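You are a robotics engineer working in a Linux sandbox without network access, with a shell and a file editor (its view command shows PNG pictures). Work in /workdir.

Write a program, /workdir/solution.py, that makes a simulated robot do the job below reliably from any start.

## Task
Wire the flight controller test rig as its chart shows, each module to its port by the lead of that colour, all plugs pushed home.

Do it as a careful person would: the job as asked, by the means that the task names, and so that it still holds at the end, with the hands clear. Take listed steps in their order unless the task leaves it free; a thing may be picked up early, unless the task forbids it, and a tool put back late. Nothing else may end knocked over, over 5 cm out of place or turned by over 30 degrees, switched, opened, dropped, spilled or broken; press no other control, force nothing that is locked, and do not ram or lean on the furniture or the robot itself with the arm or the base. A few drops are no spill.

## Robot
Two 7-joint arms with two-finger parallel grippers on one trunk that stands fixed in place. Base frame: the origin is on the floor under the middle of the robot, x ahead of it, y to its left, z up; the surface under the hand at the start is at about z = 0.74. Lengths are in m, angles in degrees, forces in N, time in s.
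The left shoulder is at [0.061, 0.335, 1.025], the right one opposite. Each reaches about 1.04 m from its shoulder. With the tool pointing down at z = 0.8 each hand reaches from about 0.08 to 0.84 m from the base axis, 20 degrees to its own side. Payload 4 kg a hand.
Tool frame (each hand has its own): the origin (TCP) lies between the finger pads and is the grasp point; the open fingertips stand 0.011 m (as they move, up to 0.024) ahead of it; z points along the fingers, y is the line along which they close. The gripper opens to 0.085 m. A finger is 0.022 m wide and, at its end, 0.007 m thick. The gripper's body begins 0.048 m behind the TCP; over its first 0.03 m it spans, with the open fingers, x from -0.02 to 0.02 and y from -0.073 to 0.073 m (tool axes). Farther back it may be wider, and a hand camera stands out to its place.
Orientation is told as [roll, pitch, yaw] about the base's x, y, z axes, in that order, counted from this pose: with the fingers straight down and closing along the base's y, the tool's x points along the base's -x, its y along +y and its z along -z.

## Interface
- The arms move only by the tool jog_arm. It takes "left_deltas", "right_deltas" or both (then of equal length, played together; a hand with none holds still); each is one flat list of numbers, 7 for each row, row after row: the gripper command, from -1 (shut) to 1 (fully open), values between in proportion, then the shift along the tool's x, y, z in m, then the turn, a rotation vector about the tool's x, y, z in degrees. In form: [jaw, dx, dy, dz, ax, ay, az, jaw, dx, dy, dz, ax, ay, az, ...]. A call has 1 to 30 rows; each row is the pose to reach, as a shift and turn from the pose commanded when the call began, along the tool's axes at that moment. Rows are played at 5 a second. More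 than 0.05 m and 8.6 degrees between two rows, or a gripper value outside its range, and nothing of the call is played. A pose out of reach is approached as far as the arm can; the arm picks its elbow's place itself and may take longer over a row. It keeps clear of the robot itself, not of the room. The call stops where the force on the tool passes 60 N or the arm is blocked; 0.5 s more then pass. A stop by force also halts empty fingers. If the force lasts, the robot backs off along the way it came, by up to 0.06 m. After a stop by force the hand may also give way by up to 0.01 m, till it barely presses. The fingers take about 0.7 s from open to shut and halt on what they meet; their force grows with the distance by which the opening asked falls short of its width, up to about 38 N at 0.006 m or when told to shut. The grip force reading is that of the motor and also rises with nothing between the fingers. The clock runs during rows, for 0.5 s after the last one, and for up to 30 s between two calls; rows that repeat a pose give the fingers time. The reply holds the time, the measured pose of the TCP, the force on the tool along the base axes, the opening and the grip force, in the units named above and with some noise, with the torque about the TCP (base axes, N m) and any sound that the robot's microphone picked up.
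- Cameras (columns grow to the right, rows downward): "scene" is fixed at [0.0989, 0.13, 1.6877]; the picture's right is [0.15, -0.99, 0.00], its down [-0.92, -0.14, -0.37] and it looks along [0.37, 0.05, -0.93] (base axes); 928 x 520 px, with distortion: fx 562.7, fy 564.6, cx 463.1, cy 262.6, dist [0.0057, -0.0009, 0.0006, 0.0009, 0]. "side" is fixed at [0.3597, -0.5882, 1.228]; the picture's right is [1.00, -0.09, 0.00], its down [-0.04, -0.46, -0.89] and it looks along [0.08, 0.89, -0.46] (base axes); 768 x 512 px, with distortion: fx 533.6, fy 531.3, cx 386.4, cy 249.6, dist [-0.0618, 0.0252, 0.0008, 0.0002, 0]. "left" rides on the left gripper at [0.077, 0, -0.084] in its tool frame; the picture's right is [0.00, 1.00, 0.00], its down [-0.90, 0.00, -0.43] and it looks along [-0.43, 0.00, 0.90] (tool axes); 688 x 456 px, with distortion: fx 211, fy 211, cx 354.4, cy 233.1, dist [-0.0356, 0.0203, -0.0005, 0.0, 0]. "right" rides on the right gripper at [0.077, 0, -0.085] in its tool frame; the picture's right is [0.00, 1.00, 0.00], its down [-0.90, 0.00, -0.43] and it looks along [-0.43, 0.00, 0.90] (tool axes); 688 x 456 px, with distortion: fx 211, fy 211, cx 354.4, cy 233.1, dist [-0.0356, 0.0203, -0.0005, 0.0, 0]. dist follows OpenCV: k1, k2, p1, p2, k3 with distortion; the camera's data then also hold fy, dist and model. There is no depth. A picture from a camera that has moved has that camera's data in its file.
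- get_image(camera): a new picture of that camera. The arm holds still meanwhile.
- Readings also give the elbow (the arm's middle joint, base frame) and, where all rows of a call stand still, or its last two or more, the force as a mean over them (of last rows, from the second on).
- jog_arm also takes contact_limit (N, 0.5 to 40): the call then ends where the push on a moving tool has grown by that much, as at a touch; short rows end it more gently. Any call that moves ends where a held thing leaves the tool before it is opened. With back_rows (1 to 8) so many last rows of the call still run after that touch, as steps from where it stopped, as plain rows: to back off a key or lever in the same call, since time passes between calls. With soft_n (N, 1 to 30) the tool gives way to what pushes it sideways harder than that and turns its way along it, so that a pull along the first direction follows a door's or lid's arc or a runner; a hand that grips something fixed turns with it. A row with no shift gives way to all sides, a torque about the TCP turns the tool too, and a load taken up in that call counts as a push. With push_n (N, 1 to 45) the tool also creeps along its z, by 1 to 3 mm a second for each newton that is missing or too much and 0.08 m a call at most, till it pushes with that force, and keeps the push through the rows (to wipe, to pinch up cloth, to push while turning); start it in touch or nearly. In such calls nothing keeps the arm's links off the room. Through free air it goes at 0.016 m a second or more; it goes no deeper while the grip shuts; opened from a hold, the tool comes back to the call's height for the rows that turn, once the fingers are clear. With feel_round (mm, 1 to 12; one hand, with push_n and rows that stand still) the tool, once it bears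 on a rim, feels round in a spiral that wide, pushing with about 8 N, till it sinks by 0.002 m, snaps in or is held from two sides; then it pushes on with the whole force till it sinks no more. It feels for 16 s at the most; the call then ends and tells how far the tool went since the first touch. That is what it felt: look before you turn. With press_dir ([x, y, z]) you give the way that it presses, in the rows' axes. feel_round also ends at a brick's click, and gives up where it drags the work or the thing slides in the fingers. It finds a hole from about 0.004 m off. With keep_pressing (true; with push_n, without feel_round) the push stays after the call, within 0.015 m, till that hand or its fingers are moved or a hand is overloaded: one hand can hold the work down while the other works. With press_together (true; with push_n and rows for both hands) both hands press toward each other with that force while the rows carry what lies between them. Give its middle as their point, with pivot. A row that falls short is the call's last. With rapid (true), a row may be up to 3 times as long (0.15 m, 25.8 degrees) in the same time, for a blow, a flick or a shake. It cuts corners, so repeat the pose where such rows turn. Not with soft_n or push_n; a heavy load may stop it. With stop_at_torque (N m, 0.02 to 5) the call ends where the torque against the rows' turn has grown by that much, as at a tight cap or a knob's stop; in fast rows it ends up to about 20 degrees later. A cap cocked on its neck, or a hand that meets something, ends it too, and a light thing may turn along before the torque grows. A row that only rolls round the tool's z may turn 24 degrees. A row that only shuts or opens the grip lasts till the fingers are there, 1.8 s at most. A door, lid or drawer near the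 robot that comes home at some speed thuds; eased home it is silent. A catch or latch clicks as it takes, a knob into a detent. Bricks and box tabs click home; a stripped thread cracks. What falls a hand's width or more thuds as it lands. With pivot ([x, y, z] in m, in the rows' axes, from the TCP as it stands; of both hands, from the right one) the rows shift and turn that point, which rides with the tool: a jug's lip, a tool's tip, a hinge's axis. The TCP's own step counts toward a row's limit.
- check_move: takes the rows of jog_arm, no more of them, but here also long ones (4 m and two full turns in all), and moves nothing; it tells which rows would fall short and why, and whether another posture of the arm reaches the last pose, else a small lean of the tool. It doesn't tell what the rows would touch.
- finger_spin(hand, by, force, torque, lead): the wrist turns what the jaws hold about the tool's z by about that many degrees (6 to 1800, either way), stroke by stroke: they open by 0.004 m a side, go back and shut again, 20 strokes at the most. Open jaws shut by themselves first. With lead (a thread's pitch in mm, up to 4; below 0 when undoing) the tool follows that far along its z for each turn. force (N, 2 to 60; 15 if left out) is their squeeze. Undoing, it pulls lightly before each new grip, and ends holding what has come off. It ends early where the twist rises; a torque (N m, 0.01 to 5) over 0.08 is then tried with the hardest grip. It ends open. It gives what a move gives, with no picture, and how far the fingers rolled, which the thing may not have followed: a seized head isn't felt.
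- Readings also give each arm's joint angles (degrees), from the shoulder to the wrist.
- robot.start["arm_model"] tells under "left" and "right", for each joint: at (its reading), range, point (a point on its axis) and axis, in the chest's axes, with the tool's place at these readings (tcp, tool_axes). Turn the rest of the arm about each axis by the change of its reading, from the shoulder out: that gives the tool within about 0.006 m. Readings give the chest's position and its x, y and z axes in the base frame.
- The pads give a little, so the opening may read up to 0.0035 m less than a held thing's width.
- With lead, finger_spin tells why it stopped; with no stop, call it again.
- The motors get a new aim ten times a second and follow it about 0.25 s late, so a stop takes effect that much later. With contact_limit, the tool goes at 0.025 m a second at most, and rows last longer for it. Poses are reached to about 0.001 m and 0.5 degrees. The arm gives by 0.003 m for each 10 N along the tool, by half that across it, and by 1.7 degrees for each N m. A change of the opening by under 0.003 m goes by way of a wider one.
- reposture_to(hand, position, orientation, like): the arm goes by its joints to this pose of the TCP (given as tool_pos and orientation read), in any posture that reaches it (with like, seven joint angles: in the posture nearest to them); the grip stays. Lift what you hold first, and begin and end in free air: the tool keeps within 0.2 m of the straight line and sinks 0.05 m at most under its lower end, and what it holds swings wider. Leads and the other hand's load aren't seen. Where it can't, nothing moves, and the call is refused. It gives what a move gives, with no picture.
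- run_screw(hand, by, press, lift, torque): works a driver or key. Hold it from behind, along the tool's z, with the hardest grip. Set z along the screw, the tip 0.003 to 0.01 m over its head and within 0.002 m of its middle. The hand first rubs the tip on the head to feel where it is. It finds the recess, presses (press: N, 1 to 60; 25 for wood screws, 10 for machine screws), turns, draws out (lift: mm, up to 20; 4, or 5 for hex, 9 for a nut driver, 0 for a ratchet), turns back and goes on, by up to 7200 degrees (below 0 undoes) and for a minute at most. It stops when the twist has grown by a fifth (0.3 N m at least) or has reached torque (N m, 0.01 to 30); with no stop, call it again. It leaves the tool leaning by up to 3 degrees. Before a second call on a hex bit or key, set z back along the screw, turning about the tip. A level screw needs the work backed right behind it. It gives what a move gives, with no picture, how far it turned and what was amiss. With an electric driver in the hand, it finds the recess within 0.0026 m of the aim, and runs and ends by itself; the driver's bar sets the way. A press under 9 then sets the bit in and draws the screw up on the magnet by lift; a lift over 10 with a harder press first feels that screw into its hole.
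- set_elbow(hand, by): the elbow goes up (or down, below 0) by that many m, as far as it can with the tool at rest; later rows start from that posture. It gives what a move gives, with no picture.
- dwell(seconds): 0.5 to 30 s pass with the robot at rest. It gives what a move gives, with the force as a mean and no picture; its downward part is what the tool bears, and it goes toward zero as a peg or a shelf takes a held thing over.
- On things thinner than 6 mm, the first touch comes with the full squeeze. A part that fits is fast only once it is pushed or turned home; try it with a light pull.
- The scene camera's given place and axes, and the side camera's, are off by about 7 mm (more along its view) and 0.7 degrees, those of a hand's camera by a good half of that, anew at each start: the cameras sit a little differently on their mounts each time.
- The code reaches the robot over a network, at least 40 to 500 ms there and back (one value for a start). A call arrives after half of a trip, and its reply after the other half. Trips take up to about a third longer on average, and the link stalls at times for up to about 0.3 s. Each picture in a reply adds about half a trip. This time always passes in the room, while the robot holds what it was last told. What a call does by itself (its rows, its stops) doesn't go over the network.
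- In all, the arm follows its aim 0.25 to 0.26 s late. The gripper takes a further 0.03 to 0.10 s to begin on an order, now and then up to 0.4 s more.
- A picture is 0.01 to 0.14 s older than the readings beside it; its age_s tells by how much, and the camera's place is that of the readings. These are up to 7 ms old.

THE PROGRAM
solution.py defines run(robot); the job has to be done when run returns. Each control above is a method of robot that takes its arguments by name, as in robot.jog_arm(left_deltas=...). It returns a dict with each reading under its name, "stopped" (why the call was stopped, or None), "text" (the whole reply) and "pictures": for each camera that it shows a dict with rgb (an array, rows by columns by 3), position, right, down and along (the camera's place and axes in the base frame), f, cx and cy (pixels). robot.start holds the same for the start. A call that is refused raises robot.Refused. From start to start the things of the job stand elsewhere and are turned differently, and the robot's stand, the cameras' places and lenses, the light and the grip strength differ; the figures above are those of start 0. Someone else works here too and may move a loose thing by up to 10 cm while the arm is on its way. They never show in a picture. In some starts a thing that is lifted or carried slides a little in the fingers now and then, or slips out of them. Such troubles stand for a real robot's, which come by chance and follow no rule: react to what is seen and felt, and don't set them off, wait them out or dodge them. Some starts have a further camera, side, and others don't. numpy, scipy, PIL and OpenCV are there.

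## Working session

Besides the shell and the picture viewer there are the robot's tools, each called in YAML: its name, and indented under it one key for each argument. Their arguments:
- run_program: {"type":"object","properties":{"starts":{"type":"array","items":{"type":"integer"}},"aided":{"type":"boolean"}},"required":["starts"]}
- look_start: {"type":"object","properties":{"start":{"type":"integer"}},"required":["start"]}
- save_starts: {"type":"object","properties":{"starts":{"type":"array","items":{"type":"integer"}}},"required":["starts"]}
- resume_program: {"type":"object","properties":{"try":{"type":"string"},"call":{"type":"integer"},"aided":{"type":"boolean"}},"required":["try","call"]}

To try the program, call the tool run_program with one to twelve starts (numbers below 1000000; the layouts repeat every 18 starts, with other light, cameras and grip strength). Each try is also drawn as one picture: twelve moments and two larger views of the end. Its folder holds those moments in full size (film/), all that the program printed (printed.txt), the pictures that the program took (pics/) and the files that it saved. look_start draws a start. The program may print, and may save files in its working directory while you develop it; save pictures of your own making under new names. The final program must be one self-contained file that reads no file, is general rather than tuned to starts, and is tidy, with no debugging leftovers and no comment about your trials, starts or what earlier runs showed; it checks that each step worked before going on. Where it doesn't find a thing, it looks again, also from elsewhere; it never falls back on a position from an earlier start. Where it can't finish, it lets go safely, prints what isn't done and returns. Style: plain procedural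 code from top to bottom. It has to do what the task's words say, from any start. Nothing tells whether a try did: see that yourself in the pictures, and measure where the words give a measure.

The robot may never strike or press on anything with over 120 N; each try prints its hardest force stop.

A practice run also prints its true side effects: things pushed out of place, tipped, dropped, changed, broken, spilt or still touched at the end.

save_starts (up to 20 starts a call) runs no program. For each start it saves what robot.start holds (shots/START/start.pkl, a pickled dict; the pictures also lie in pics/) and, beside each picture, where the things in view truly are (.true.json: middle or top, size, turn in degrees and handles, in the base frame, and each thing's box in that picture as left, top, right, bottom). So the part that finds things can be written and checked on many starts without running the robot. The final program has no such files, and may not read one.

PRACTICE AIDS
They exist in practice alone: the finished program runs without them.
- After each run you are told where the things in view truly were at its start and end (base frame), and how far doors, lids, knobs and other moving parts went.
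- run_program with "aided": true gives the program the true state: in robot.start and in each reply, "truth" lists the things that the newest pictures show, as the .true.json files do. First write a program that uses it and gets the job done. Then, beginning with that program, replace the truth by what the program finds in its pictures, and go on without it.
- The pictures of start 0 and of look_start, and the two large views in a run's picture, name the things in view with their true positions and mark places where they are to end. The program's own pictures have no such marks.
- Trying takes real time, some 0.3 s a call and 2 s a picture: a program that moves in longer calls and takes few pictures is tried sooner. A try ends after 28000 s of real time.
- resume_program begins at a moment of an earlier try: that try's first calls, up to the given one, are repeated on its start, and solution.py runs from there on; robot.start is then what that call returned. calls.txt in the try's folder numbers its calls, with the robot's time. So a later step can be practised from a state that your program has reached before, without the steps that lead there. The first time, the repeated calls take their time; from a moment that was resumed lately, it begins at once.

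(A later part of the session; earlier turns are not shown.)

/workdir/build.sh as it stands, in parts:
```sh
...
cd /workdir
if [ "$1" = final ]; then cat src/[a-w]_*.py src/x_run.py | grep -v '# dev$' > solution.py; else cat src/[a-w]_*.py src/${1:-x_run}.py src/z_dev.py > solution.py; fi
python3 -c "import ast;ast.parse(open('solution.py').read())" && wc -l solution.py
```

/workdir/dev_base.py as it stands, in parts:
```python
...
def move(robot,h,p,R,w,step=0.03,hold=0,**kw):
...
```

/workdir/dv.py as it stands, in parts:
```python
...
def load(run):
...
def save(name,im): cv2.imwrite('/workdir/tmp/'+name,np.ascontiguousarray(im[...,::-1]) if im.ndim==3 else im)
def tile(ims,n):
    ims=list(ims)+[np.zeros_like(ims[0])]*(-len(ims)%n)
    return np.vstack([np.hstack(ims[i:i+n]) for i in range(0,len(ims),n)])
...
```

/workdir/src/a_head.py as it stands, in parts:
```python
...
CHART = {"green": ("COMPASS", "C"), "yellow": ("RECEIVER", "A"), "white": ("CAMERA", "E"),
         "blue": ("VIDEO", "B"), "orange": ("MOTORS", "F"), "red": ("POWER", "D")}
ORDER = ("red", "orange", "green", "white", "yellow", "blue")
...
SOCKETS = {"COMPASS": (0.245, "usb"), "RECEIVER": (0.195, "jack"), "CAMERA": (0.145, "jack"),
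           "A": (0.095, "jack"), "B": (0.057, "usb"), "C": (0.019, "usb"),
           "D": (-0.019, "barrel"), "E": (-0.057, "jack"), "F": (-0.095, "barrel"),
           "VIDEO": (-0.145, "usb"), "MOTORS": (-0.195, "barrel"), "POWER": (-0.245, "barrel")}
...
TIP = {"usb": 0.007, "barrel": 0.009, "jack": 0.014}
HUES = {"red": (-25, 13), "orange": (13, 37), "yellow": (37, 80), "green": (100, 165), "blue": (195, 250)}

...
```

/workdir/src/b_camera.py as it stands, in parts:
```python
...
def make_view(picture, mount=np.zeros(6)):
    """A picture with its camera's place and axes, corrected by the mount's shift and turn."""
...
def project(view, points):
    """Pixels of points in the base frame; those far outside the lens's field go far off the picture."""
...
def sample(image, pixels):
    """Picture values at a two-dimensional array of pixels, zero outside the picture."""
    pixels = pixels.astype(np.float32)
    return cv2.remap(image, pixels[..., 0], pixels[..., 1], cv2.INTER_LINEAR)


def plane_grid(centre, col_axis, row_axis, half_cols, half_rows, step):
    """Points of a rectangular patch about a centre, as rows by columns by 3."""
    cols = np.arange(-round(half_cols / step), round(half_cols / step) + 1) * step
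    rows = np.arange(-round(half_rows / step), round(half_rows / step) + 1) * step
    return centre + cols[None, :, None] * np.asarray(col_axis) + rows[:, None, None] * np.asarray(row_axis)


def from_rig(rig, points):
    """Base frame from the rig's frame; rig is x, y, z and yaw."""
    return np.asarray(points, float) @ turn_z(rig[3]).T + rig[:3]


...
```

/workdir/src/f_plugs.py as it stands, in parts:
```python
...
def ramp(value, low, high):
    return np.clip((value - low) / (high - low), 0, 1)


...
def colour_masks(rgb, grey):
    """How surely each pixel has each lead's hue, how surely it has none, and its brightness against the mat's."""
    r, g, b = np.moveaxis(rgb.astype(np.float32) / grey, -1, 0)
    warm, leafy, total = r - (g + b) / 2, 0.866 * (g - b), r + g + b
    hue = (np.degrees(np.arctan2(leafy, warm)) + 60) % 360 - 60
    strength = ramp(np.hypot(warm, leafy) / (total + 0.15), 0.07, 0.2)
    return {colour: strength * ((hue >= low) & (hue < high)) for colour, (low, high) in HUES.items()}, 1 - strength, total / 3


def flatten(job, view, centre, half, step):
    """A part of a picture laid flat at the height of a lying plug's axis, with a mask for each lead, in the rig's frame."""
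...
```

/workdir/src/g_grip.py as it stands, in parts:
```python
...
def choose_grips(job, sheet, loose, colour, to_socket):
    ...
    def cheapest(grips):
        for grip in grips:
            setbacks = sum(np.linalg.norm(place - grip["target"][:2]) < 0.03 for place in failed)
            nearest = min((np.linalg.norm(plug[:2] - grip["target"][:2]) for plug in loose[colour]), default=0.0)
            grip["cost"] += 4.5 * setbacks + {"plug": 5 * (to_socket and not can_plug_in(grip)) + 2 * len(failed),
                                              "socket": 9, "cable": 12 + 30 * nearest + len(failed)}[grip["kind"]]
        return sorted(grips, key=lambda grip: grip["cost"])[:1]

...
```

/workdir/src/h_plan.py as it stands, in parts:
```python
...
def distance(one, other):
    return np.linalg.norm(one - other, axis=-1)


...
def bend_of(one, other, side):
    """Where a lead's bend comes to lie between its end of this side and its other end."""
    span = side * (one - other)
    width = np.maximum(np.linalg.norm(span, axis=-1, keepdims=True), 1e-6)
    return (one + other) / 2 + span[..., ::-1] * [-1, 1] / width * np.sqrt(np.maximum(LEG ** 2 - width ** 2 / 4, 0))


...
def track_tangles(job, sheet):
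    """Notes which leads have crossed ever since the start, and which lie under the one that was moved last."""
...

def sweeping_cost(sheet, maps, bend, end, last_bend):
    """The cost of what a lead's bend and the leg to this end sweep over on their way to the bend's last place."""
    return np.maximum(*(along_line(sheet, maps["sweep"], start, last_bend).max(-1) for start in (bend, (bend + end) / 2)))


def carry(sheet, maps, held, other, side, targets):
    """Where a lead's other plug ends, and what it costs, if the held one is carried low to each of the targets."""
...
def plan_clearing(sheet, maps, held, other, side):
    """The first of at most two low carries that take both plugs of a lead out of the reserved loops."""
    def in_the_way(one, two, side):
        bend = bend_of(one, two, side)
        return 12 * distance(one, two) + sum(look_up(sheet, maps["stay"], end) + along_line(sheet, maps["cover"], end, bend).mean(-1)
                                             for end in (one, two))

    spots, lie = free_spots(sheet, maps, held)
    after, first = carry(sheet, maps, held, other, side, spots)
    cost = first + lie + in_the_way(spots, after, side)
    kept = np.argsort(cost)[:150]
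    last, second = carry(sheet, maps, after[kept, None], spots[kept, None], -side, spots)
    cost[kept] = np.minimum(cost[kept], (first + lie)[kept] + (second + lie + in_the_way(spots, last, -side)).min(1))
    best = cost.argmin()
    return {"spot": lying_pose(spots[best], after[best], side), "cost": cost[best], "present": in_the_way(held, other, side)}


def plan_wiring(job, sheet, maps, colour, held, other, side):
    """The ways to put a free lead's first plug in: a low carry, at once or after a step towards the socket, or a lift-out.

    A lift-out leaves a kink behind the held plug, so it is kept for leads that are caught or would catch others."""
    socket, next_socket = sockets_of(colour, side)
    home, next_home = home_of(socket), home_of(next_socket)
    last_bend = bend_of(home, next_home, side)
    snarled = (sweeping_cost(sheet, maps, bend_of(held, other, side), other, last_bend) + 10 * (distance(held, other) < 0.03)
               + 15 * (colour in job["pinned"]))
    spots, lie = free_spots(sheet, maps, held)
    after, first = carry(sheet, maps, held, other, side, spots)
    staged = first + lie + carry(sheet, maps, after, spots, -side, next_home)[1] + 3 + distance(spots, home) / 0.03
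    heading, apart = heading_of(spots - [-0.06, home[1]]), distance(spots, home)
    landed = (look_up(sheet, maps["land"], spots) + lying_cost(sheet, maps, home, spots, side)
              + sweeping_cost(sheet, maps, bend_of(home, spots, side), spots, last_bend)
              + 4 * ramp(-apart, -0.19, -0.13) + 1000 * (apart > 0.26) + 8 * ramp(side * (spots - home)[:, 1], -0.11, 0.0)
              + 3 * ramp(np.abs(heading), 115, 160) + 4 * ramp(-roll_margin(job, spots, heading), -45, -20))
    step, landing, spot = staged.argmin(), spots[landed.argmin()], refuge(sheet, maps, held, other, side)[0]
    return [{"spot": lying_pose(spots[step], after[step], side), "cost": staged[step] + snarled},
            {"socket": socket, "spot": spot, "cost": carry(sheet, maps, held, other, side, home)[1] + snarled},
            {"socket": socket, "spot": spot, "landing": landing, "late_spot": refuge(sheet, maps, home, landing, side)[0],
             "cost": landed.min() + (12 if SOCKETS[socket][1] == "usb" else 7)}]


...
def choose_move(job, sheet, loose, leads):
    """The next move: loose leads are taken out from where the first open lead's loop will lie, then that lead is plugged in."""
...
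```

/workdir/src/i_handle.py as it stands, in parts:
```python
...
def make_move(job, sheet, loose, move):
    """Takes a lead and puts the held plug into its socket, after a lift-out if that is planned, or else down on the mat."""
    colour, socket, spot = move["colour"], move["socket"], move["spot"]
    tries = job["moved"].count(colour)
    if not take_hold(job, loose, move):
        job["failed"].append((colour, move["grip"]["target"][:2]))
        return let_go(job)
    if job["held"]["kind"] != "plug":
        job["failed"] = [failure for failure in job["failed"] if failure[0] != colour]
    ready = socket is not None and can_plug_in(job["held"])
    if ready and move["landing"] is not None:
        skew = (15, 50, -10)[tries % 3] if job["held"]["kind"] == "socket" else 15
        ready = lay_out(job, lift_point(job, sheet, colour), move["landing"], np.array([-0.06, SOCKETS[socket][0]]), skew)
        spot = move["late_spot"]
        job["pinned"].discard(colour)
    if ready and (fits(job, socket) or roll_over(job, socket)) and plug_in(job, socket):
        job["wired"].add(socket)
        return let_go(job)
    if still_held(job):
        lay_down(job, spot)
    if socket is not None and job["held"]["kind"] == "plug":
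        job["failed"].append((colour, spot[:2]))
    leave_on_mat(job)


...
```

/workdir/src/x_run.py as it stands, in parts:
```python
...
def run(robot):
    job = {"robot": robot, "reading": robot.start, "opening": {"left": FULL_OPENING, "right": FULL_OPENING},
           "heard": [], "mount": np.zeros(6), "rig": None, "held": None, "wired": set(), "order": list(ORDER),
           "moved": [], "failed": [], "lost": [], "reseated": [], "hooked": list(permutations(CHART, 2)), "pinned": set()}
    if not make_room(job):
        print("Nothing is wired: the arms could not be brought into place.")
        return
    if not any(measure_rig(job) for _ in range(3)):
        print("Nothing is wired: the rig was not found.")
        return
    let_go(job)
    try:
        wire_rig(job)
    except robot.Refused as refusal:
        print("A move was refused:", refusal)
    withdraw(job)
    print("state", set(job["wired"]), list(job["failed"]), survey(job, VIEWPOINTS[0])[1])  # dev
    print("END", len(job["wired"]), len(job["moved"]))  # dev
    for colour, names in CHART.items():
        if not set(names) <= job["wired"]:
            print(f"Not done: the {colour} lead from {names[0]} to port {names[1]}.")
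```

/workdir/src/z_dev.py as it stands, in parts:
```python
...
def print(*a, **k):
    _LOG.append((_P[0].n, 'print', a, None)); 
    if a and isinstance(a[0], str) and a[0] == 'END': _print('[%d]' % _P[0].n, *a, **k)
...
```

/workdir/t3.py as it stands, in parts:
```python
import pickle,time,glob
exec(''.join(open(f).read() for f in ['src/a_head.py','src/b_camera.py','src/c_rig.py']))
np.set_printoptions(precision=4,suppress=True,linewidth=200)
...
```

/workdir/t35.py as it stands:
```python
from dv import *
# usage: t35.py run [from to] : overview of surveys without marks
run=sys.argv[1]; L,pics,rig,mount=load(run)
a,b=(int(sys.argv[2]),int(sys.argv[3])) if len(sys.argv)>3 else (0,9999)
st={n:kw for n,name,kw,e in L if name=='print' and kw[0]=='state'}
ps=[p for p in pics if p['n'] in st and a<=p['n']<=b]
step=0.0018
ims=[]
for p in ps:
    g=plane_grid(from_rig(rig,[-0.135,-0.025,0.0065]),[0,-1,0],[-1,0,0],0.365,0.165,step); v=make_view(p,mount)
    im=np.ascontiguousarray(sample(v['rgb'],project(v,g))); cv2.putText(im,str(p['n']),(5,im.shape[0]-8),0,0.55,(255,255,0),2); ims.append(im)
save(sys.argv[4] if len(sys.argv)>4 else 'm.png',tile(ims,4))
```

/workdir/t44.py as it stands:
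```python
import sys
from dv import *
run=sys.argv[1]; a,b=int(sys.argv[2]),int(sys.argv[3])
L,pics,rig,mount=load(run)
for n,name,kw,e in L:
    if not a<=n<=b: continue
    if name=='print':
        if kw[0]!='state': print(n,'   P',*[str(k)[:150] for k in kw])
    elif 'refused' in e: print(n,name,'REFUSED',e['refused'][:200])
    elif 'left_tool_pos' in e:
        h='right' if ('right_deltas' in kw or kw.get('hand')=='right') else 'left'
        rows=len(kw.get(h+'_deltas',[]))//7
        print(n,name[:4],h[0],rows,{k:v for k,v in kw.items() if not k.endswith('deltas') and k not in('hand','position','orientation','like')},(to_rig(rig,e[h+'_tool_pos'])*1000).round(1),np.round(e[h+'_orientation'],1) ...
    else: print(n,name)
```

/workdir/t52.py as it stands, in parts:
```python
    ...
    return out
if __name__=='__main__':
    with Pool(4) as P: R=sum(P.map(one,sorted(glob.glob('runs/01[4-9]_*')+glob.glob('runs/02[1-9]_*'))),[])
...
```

View /workdir/tmp/m.png

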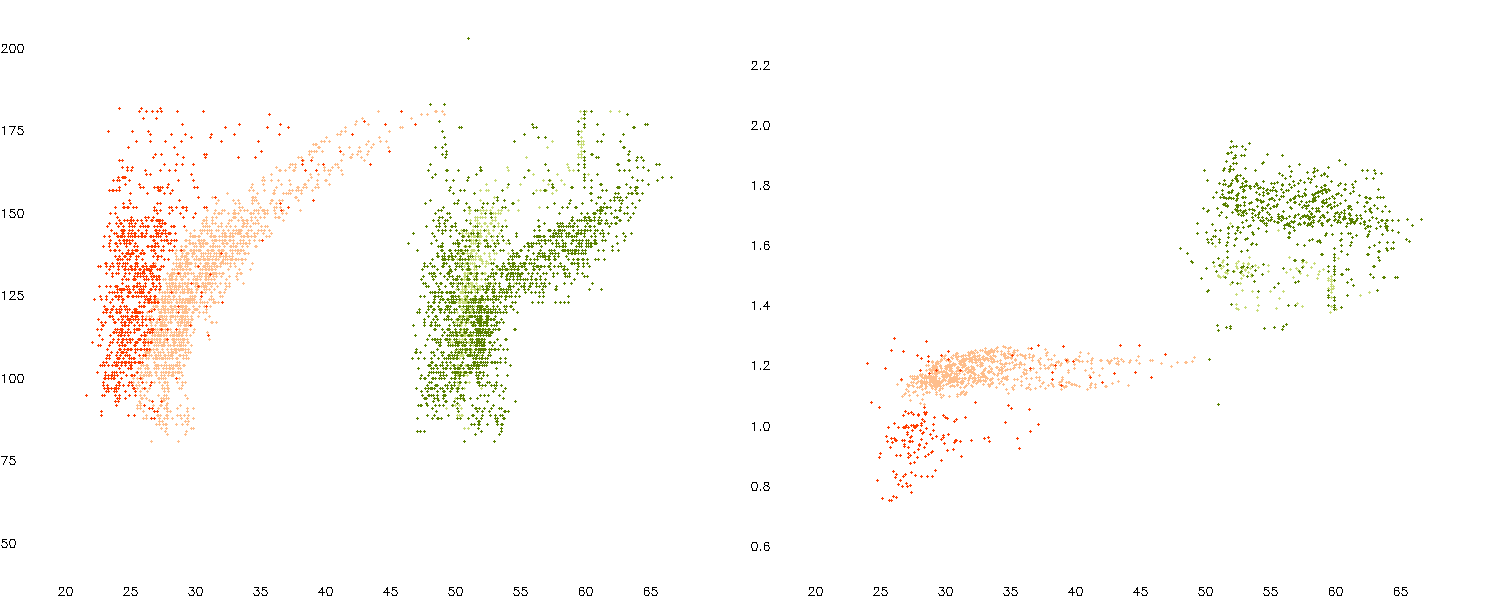

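View /workdir/tmp/m92.png

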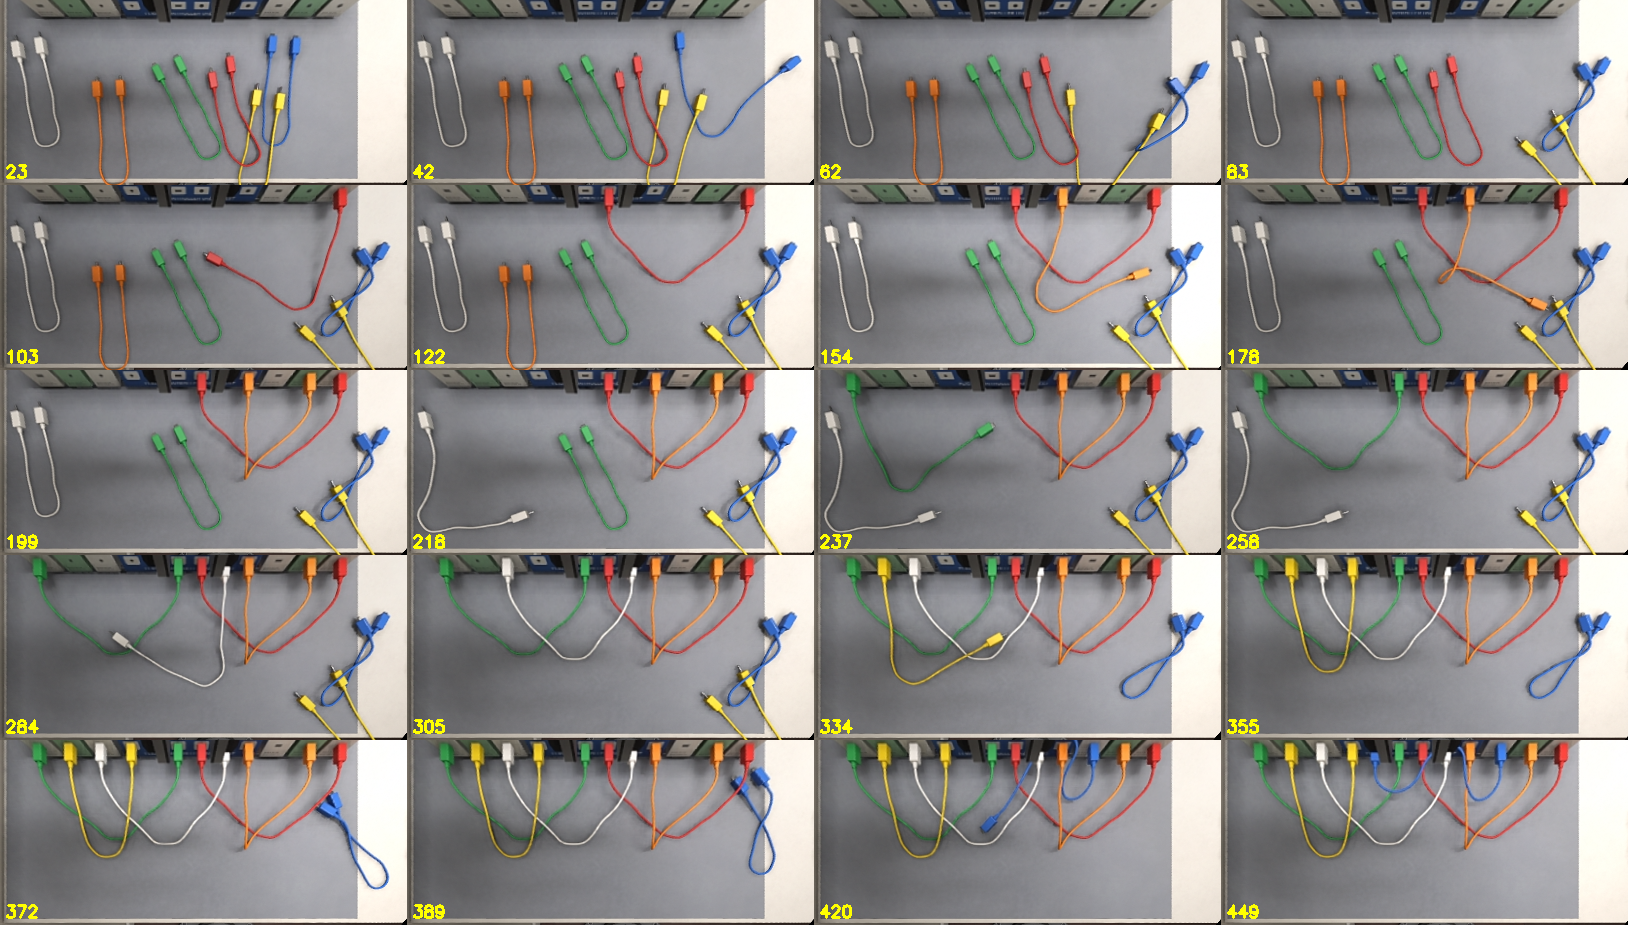

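```bash
cd /workdir; python3 t44.py 022_start92 355 449 | grep -v "jog_ l 2 \|repo" | cut -c1-230
```

```text
355 get_image
355    P T tangles [] {'white': 1, 'red': 1, 'yellow': 1, 'orange': 1, 'green': 1} blue
355    P move {'colour': 'blue', 'grip': {'kind': 'cable', 'target': array([ -0.136 ,  -0.323 , -31.2515,   0.    ]), 'turn': 0, 'along': 0.0, 'tilt': 0, 'lean': 0,
356 jog_ l 16 {} [-136.1 -322.6  125.6] [ -0.2   0.2 -31.3] w 0.024 F [-0.1, -0.3, -0.3] None []
358 jog_ l 4 {} [-137.3 -321.6   82.4] [  0.3   0.2 -31.5] w 0.024 F [0.4, 0.7, 0.0] None []
359 jog_ l 3 {} [-135.6 -324.    63.1] [ -0.2   0.2 -31.5] w 0.024 F [-0.4, 0.3, 0.4] None []
360 jog_ l 8 {'contact_limit': 10} [-135.1 -323.2   28.3] [ -0.2  -0.3 -31. ] w 0.024 F [-0.6, 0.3, 0.5] None []
362 jog_ l 1 {} [-136.2 -323.3   25.3] [  0.2   0.1 -31. ] w 0.0028 F [-0.9, -1.2, 1.8] None []
362    P width 0.0028
363 jog_ l 15 {} [-161.  -306.1  124.7] [-0.3 -0.2 37.4] w 0.0028 F [0.8, 0.0, 0.2] None []
365 jog_ l 7 {} [-124.6 -279.8   50.8] [ 0.  -0.2 37.9] w 0.0028 F [-0.4, -0.3, -0.3] None []
366 jog_ l 7 {'contact_limit': 6} [-125.3 -280.4   26.6] [ 0.  -0.2 37.9] w 0.0028 F [-0.9, 0.2, -2.0] None []
367 jog_ l 1 {} [-125.2 -280.4   26.9] [-0.3  0.3 37.4] w 0.0239 F [-0.4, -1.1, 0.2] None []
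368 jog_ l 3 {} [-125.9 -281.3   52. ] [-0.3  0.2 37.4] w 0.0239 F [0.2, 0.4, 0.4] None []
369 jog_ l 1 {} [-125.9 -281.1   51.6] [-0.2  0.3 37.4] w 0.036 F [-0.5, -0.3, 0.1] None []
370 jog_ l 17 {} [-136.3   -0.1  245.5] [ 0.4 -0.1  0.2] w 0.024 F [0.1, 0.3, 0.0] None []
372 get_image
372    P T tangles [] {'white': 1, 'red': 1, 'yellow': 1, 'orange': 1, 'green': 1} blue
372    P move {'colour': 'blue', 'grip': {'kind': 'cable', 'target': array([-0.155 , -0.302 , 43.0423,  0.    ]), 'turn': 0, 'along': 0.0, 'tilt': 0, 'lean': 0, 'co
373 jog_ l 15 {} [-154.9 -300.   125. ] [ 0.4 -0.4 42.9] w 0.024 F [0.1, -0.2, 0.8] None []
375 jog_ l 4 {} [-154.8 -302.7   83.5] [-0.1 -0.4 43.3] w 0.024 F [-1.0, 0.1, -0.3] None []
376 jog_ l 3 {} [-155.3 -301.4   62.4] [ 0.1  0.2 42.8] w 0.024 F [0.6, 0.0, 0.0] None []
377 jog_ l 8 {'contact_limit': 10} [-154.4 -302.2   28.5] [-0.2  0.2 43.2] w 0.024 F [0.0, -1.0, 1.3] None []
379 jog_ l 1 {} [-155.2 -301.6   28.4] [-0.1 -0.2 43.1] w 0.0021 F [-1.8, 3.4, 6.0] None []
379    P width 0.0021
380 jog_ l 14 {} [-153.6 -279.3  123.3] [ -0.1   0.2 -28.4] w 0.0021 F [-0.5, -0.7, -0.8] None []
382 jog_ l 7 {} [-114.3 -300.4   53.9] [ -0.1  -0.2 -28.3] w 0.0021 F [0.1, 0.0, -0.5] None []
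383 jog_ l 7 {'contact_limit': 6} [-115.2 -299.9   30.2] [  0.    0.1 -28.8] w 0.0021 F [0.3, 0.2, 1.1] None []
384 jog_ l 1 {} [-115.2 -299.8   30. ] [  0.    0.1 -28.8] w 0.0242 F [-0.4, 0.6, 0.9] None []
385 jog_ l 3 {} [-114.9 -300.9   55.2] [  0.    0.1 -28.8] w 0.0242 F [-0.1, 0.1, 0.8] None []
386 jog_ l 1 {} [-114.7 -300.6   54.8] [  0.    0.1 -28.8] w 0.0361 F [0.5, -0.6, 0.1] None []
387 jog_ l 17 {} [-134.7    1.4  245.3] [-0.3 -0.1  0.2] w 0.0239 F [0.3, -0.3, 1.1] None []
389 get_image
389    P T tangles [] {'white': 1, 'red': 1, 'yellow': 1, 'orange': 1, 'green': 1} blue
389    P move {'colour': 'blue', 'grip': {'kind': 'plug', 'target': array([-0.0356, -0.2923, 38.7307,  0.0432]), 'turn': 0, 'along': -0.007, 'tilt': 7, 'lean': 0, '
390 jog_ l 16 {} [ -43.5 -299.4  126.8] [-0.1 -7.  38.5] w 0.0239 F [0.4, -0.1, 0.0] None []
392 jog_ l 4 {} [ -43.6 -298.6   84.4] [ 0.1 -6.9 38.6] w 0.0239 F [0.6, -0.1, -0.3] None []
393 get_image
393    P hover [-0.0358 -0.2912 26.416   0.0151] {'kind': 'plug', 'target': array([-0.0358, -0.2912, 26.416 ,  0.0151]), 'turn': 0, 'along': -0.0035, 'tilt': 7, 'lean': 0, 'cost': 2.0348685073852537}
394 jog_ l 4 {} [ -41.4 -293.9   64. ] [-0.3 -7.1 26.5] w 0.0239 F [-0.5, 0.5, 0.5] None []
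395 jog_ l 8 {'contact_limit': 10} [ -41.9 -294.2   32.7] [ 0.2 -7.2 26.5] w 0.0239 F [-0.1, 1.0, 0.0] None []
396 jog_ l 1 {} [ -42.  -294.1   32.7] [ 0.2 -7.2 26.5] w 0.0142 F [0.2, 0.3, 0.8] None []
397 jog_ l 5 {} [ -40.8 -294.9   31.8] [-0.3 -6.9 26.5] w 0.0142 F [-2.9, 0.2, 4.3] None []
398    P T wiped [ 0.4 -1.2  0.7] [-1.0, -0.9, 4.3] 0.0142 5.9
399 jog_ l 1 {} [ -41.1 -295.1   29.6] [ 0.2 -7.2 26.3] w 0.0142 F [0.6, -0.5, 4.9] None []
399    P width 0.0142
399    P laying -73 -58
400 jog_ l 18 {} [ -65.6 -281.1  145.2] [  0.   -6.9 -57.5] w 0.0142 F [-0.2, 0.3, 0.8] None []
402 jog_ l 17 {} [ -64.8 -283.5  443.3] [  8.7 -36.8 -61.1] w 0.0142 F [-0.4, -0.3, -0.6] None []
403 jog_ l 13 {} [ -80.1 -187.2  442.9] [  5.  -21.6 -58.8] w 0.0142 F [0.3, -0.4, -0.8] None []
404 jog_ l 13 {} [-93.7 -91.5 443.6] [  1.   -9.6 -57.7] w 0.0142 F [0.1, -1.0, -0.9] None []
406 jog_ l 13 {} [-108.6    2.6  442.7] [ -0.1  -7.  -57.5] w 0.0142 F [0.1, -0.6, 0.2] None []
407 jog_ l 22 {} [ -64.4 -132.5  185.1] [  0.3  -7.  -57.6] w 0.0142 F [-0.5, 0.0, -0.4] None []
409 jog_ l 10 {} [ -65.8 -144.6  126.4] [ 0.2 -6.9  0.2] w 0.0142 F [-0.4, -0.3, 0.5] None []
411 jog_ l 5 {} [ -66.4 -145.1   69.2] [ 0.  -7.1  0.2] w 0.0142 F [0.0, 0.8, 0.1] None []
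412 jog_ l 5 {} [ -32.4 -144.7   58.6] [ 0.2 -7.  -0.3] w 0.0142 F [0.8, -0.4, -0.3] None []
416 jog_ l 12 {'contact_limit': 18} [ -20.4 -145.6   59.7] [ 0.1 -6.3  0.1] w 0.0142 F [-2.4, -2.0, 0.1] stopped in row 10 (left hand): the force on the tool changed by as much as was asked; the commanded pose now lies on the row'
416    P push VIDEO 0.0142 0.0003 ['heard: snap']
417 jog_ l 1 {} [ -19.5 -144.7   59.6] [-0.1 -7.3  0.2] w 0.0237 F [-1.6, -0.2, -0.4] None []
418 jog_ l 13 {} [-134.9   -1.2  245.3] [ 0.1  0.  -0.1] w 0.0237 F [-0.6, -0.5, 0.3] None []
420 get_image
420    P T tangles [] {'white': 1, 'red': 1, 'yellow': 1, 'orange': 1, 'green': 1} blue
420    P move {'colour': 'blue', 'grip': {'kind': 'plug', 'target': array([ -0.121 ,   0.0262, 137.496 ,   0.0156]), 'turn': 0, 'along': -0.0035, 'tilt': 0, 'lean':
421 jog_ l 20 {} [-118.    23.5  125.5] [  0.1   0.  137.6] w 0.0237 F [-0.6, 1.1, 0.5] None []
423 jog_ l 4 {} [-118.3   24.1   82.9] [  0.    0.2 137.6] w 0.0237 F [0.0, 0.4, -0.2] None []
424 get_image
424    P hover [ -0.1211   0.0249 128.4049   0.0301] {'kind': 'plug', 'target': array([ -0.1211,   0.0249, 128.4049,   0.0301]), 'turn': 0, 'along': -0.0035, 'tilt': 0, 'lean': 0, 'cost': 0.4594603109359
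425 jog_ l 4 {} [-118.6   22.    63. ] [  0.   -0.1 128.2] w 0.0237 F [-0.2, 0.3, 0.3] None []
426 jog_ l 8 {'contact_limit': 10} [-119.5   22.6   32.5] [  0.   -0.1 128.3] w 0.0237 F [0.0, -0.4, -0.3] None []
427 jog_ l 1 {} [-119.6   22.4   32.9] [  0.1  -0.1 128.6] w 0.0141 F [-0.1, -0.7, 0.2] None []
428 jog_ l 5 {} [-118.4   21.3   28.4] [  0.    0.  128.6] w 0.0141 F [-0.8, -0.6, 4.0] None []
428    P T wiped [ 0.5 -0.9  0.2] [-0.8, -0.6, 4.0] 0.0141 5.6
429 jog_ l 1 {} [-118.5   21.5   28.3] [  0.    0.1 128.4] w 0.0141 F [-0.4, -0.7, 3.9] None []
429    P width 0.0141
430 jog_ l 22 {} [-64.7  57.  124.6] [ 0.   0.1 -0.1] w 0.0141 F [-0.1, 1.0, 0.0] None []
432 jog_ l 5 {} [-63.4  56.7  68.9] [ 0.   0.1 -0.1] w 0.0141 F [-0.2, 0.3, 0.1] None []
433 jog_ l 5 {} [-30.6  57.3  57.1] [ 0.   0.1 -0.1] w 0.0141 F [0.3, 1.1, -0.2] None []
437 jog_ l 12 {'contact_limit': 18} [-18.2  56.9  58.9] [ 0.   0.3 -0.1] w 0.0141 F [-2.6, -1.2, 2.3] stopped in row 10 (left hand): the force on the tool changed by as much as was asked; the commanded pose now lies on the row's l
437    P push B 0.0141 -0.0001 ['heard: snap']
438 jog_ l 1 {} [-17.5  57.9  57.6] [ 0.   0.3 -0.1] w 0.0239 F [-1.1, 0.5, -0.1] None []
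439 jog_ l 10 {} [ -0.1 195.  139.8] [-0.1  0.1  0. ] w 0.0239 F [-0.9, 0.2, 0.2] None []
440 get_image
440    P home COMPASS 0.0296
440    P home RECEIVER 0.028
440    P home CAMERA 0.028
441 jog_ l 8 {} [ -0.4  56.8 140.2] [-0.1 -0.2  0. ] w 0.0239 F [0.3, 1.0, -0.7] None []
442 get_image
442    P home C 0.0293
442    P home A 0.0291
442    P home B 0.0288
443 jog_ l 7 {} [  0.7 -57.  138.9] [0.3 0.2 0.1] w 0.0239 F [-0.4, 0.2, -0.1] None []
444 get_image
444    P home E 0.028
444    P home F 0.028
444    P home D 0.027
445 jog_ l 8 {} [   0.2 -195.   140.7] [ 0.1 -0.3  0.1] w 0.0239 F [-0.3, 0.2, -0.3] None []
446 get_image
446    P home VIDEO 0.0278
446    P home MOTORS 0.028
446    P home POWER 0.0292
447 jog_ l 13 {} [-135.5   -0.2  244.8] [ 0.  -0.1  0.1] w 0.0239 F [0.5, -0.8, -0.5] None []
448 jog_ l 3 {} [-134.9    0.6  244.6] [-0.2  0.1  0. ] w 0.0239 F [-0.4, -0.3, -0.2] None []
449 get_image
449    P END 12 19
```

```bash
cd /workdir; python3 t35.py 022_start73 0 400 m.png
```

```text
(no output)
```

View /workdir/tmp/m.png

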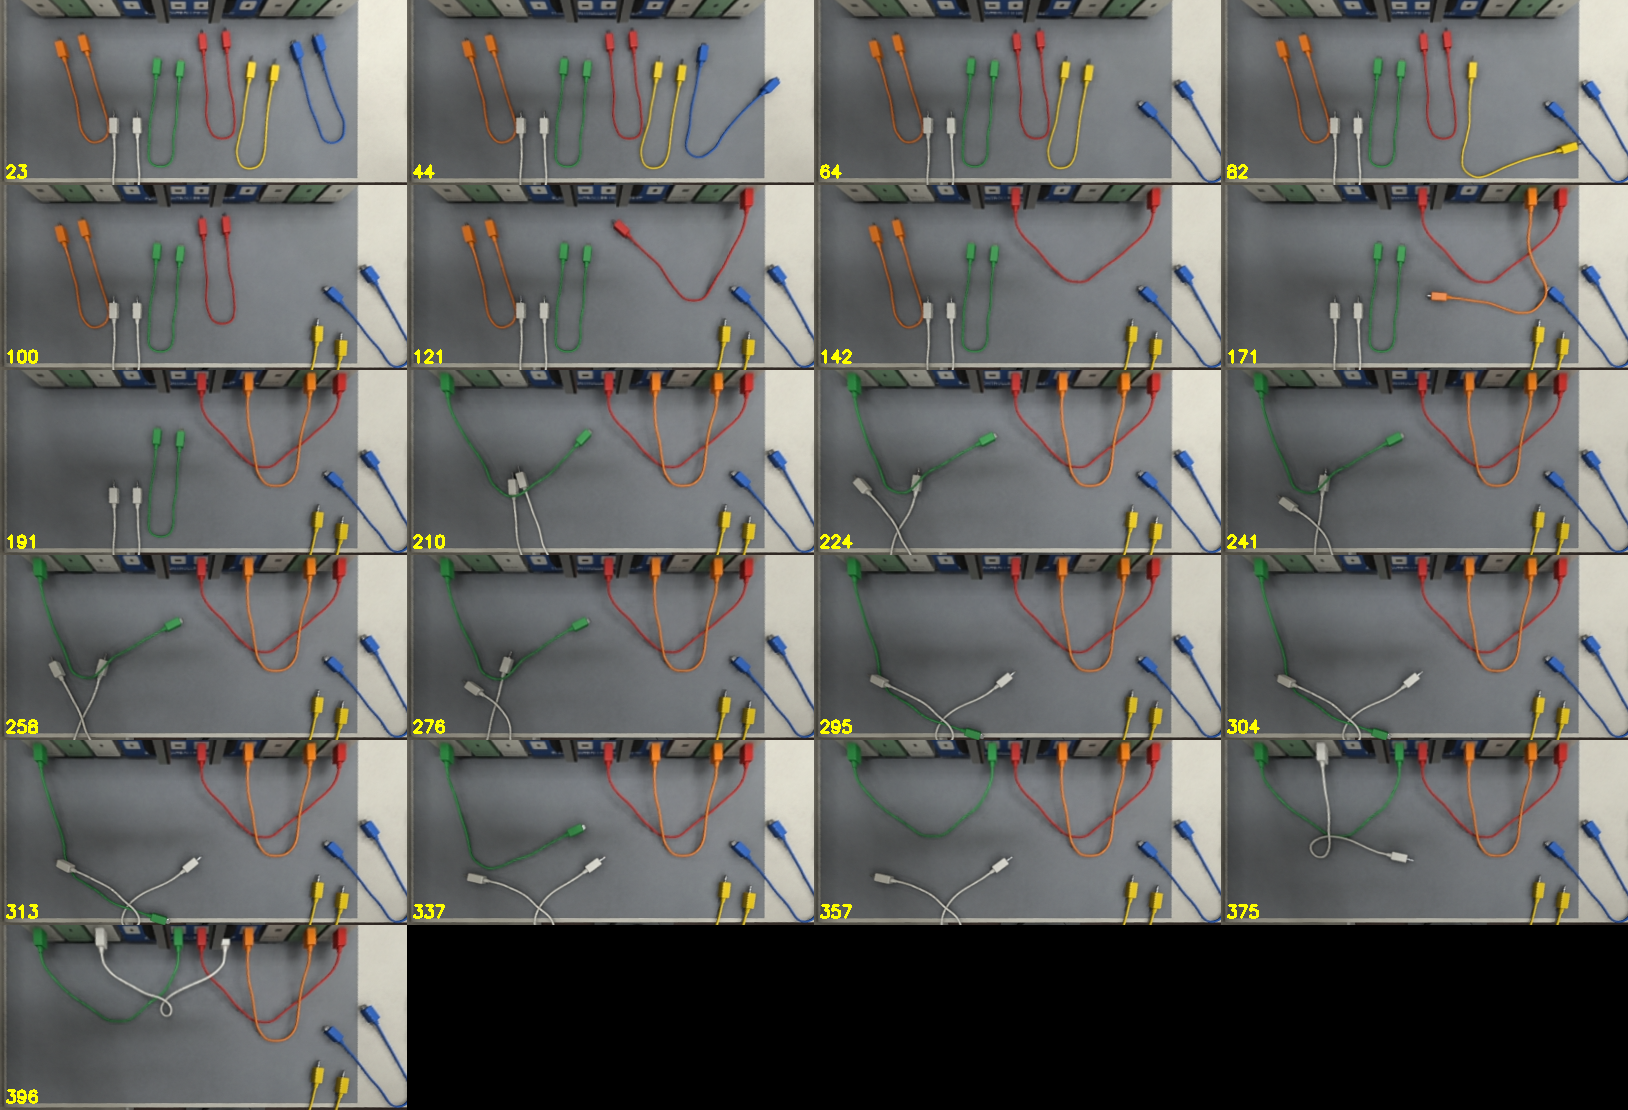

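```bash
cd /workdir; cat > t56.py <<'EOF'
from dv import *
rows=[]
for d in sorted(glob.glob('runs/01[78]_*')+glob.glob('runs/02[1-9]_*')):
    L=pickle.load(open(d+'/log.pkl','rb')); st=None; pend=None
    for n,name,kw,e in L:
        if name!='print' or not isinstance(kw[0],str): continue
        if kw[0]=='state':
            st=kw
            if pend:
                c=pend[2]; m=[round(q[3],2) for q in kw[3][c]]; gap=distance(kw[3][c][0][:2],kw[3][c][1][:2]) if len(m)==2 else -1
                rows.append(pend+(m,round(gap*1000))); pend=None
        if kw[0]=='move' and kw[1] and 'present' in kw[1] and kw[1]['grip']['kind']=='plug':
            mv=kw[1]; c=mv['colour']; ps=sorted(st[3][c],key=lambda q:distance(q[:2],mv['grip']['target'][:2]))
            if len(ps)<2: continue
            held,other=ps[0][:2],ps[1][:2]; side=1 if held[1]>other[1] else -1
            leg=bend_of(held,other,side)-other; t=mv['spot'][:2]-other
            off=-side*(leg[0]*t[1]-leg[1]*t[0])/np.linalg.norm(leg)
            pend=(d[5:],n,c,round(off*1000),round(t@leg/np.linalg.norm(leg)*1000))
rows.sort(key=lambda r:r[3])
for r in rows[:48]: print(r[0],'L%d'%(int(r[0][9:])%18),*r[1:5],[float(x) for x in r[5]],r[6])
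print(len(rows), 'bad among rest', [(r[0],r[1],r[3]) for r in rows[48:] if len(r[5])<2 or max(r[5])>0.15])
EOF
python3 t56.py
```

```text
017_start41 L5 83 yellow -84 -40 [0.29, 0.34] 20
021_start83 L11 80 blue -65 105 [0.04, 0.05] 99
017_start41 L5 130 yellow -45 -198 [0.25, 0.31] 81
017_start41 L5 124 yellow -40 148 [0.25, 0.25] 84
021_start83 L11 192 white -23 88 [0.06, 0.09] 89
018_start63 L9 40 yellow -17 52 [0.04, 0.06] 39
021_start81 L9 40 yellow -16 50 [0.03, 0.09] 40
021_start83 L11 40 yellow -15 72 [0.02, 0.03] 84
022_start112 L4 81 blue -7 49 [0.07, 0.07] 35
022_start92 L2 42 blue -4 69 [0.05, 0.37] 52
021_start74 L2 43 blue -3 68 [0.05, 0.31] 48
018_start65 L11 40 blue -2 59 [0.03, 0.06] 70
017_start37 L1 43 blue -1 65 [0.03, 0.05] 73
017_start39 L3 42 yellow -1 59 [0.03, 0.03] 66
017_start50 L14 42 yellow -1 51 [0.04, 0.04] 58
018_start68 L14 43 yellow -1 49 [0.03, 0.04] 59
021_start86 L14 42 yellow -1 49 [0.03, 0.03] 56
022_start101 L11 40 blue -1 61 [0.03, 0.06] 72
018_start65 L11 80 yellow 1 54 [0.02, 0.04] 63
022_start110 L2 77 blue 1 61 [0.07, 0.36] 54
018_start56 L2 77 blue 2 64 [0.04, 0.06] 57
017_start53 L17 79 yellow 3 65 [0.02, 0.03] 59
022_start73 L1 44 blue 3 65 [0.03, 0.06] 73
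018_start61 L7 80 blue 4 50 [0.03, 0.05] 57
021_start89 L17 84 yellow 4 65 [0.02, 0.03] 70
018_start56 L2 40 yellow 5 63 [0.02, 0.04] 68
018_start60 L6 39 yellow 5 53 [0.04, 0.04] 60
022_start110 L2 40 yellow 5 64 [0.02, 0.04] 68
022_start79 L7 79 blue 5 50 [0.03, 0.06] 59
017_start38 L2 39 yellow 6 64 [0.02, 0.03] 69
018_start58 L4 81 blue 6 63 [0.05, 0.05] 48
022_start78 L6 39 yellow 6 53 [0.03, 0.03] 60
017_start41 L5 41 yellow 7 49 [0.04, 0.34] 92
022_start94 L4 82 blue 7 64 [0.05, 0.11] 46
017_start44 L8 38 blue 8 58 [0.04, 0.08] 65
021_start76 L4 80 blue 8 65 [0.04, 0.05] 48
021_start80 L8 39 blue 8 58 [0.04, 0.06] 65
017_start38 L2 76 blue 10 57 [0.06, 0.36] 44
018_start70 L16 41 yellow 10 52 [0.03, 0.04] 52
021_start88 L16 41 yellow 10 51 [0.03, 0.04] 53
022_start73 L1 82 yellow 11 51 [0.04, 0.05] 49
017_start46 L10 80 yellow 12 51 [0.03, 0.04] 57
018_start64 L10 82 yellow 15 47 [0.03, 0.04] 47
021_start82 L10 83 yellow 16 48 [0.04, 0.05] 50
022_start84 L12 42 blue 16 50 [0.04, 0.06] 59
022_start92 L2 62 yellow 16 79 [0.02, 0.33] 73
017_start37 L1 80 yellow 17 69 [0.03, 0.03] 75
017_start48 L12 38 blue 17 51 [0.04, 0.06] 61
202 bad among rest []
```

```bash
cd /workdir; mkdir -p old/v022; cp src/*.py old/v022/; python3 - <<'EOF'
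def rep(p,a,b):
    s=open(p).read(); assert s.count(a)==1,(p,a,s.count(a)); open(p,'w').write(s.replace(a,b))
rep('src/a_head.py','"orange": (13, 37), "yellow": (37, 80)','"orange": (13, 39), "yellow": (39, 80)')
rep('src/f_plugs.py','''% 360 - 60
''','''% 360 - 60
    # Orange turns yellowish where its red is overexposed; yellow that bright has more green.
    hue -= 11 * ((rgb[..., 0] > 250) & (g < 1.32) & (hue > 30))
''')
rep('src/g_grip.py','''"socket": 9, "cable": 12 + 30 * nearest + len(failed)}[grip["kind"]]''','''"socket": 9 + 3 * job["relaid"].count(colour),
                                              "cable": 12 + 30 * nearest + len(failed)}[grip["kind"]]''')
rep('src/i_handle.py','''        spot = move["late_spot"]
''','''        spot = move["late_spot"]
        job["relaid"] += [colour] * (job["held"]["kind"] == "socket")
''')
rep('src/x_run.py','''"lost": [], "reseated": [], "hooked": list(permutations(CHART, 2)), "pinned": set()}''','''"lost": [], "relaid": [], "reseated": [], "hooked": list(permutations(CHART, 2)),
           "pinned": set()}''')
rep('src/h_plan.py','(12 if SOCKETS[socket][1] == "usb" else 7)','(10 if SOCKETS[socket][1] == "usb" else 7)')
rep('src/h_plan.py','''def sweeping_cost(''','''def crossing_cost(held, other, side, targets):
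    """The cost of laying a lead's held plug on or beyond its own other leg."""
    leg, way = bend_of(held, other, side) - other, targets - other
    beyond = side * (leg[..., 0] * way[..., 1] - leg[..., 1] * way[..., 0]) / np.linalg.norm(leg, axis=-1)
    return CROSS * ramp(beyond, -0.028, 0.0)


def sweeping_cost(''')
rep('src/h_plan.py','''    after, first = carry(sheet, maps, held, other, side, spots)
    cost = first + lie + in_the_way(spots, after, side)
''','''    after, first = carry(sheet, maps, held, other, side, spots)
    first = first + crossing_cost(held, other, side, spots)
    cost = first + lie + in_the_way(spots, after, side)
''')
rep('src/h_plan.py','''-side, spots)
    cost[kept]''','''-side, spots)
    second = second + crossing_cost(after[kept, None], spots[kept, None], -side, spots)
    cost[kept]''')
EOF
cat > t57.py <<'EOF'
import dv
from dv import *
from multiprocessing import Pool
def one(run):
    L,pics,rig,mount=load(run)
    job={'rig':rig,'mount':mount,'wired':set(),'moved':[],'order':list(ORDER),'hooked':list(permutations(CHART,2)),'pinned':set(),'failed':[],'relaid':[],'lost':[]}
    ims=[]
    for n,name,kw,e in L:
        if name!='print' or not isinstance(kw[0],str): continue
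        if kw[0]=='state':
            job['wired']=set(kw[1]); loose=kw[3]
            if job['wired'] or len(ims)==4: break
            p=[p for p in pics if p['n']==n][0]; v=make_view(p,mount)
            sheet=flatten(job,v,(-0.16,-0.03),(0.16,0.38),0.001); track_tangles(job,sheet)
            step=0.0015; c=np.array([-0.15,-0.15,0.0065])
            g=plane_grid(from_rig(rig,c),[0,-1,0],[-1,0,0],0.25,0.15,step); im=np.ascontiguousarray(sample(v['rgb'],project(v,g)))
            px=lambda q:(int((0.25-(q[1]-c[1]))/step),int((0.15-(q[0]-c[0]))/step))
            for w,k in ((0,(0,0,0)),(6,(255,0,255))):
                dv.CROSS=w; mv=choose_move(job,sheet,loose,job['order'])
                if mv and not mv['socket']: cv2.arrowedLine(im,px(mv['grip']['target']),px(mv['spot']),k,2 if w==0 else 1,tipLength=0.06)
            cv2.putText(im,run[4:]+' L%d'%(int(run[9:])%18),(5,im.shape[0]-8),0,0.5,(255,255,0),1); ims.append(im)
        if kw[0]=='move' and kw[1]: job['moved'].append(kw[1]['colour'])
    return ims+[np.zeros_like(ims[0])]*(4-len(ims))
if __name__=='__main__':
    with Pool(2) as P: save('m.png',tile(sum(P.map(one,sys.argv[1:]),[]),4))
EOF
time python3 t57.py 022_start92 022_start110 022_start94 021_start83 022_start73 022_start79 021_start81
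```

```text
real	0m56.902s
user	1m22.200s
sys	0m11.833s
```

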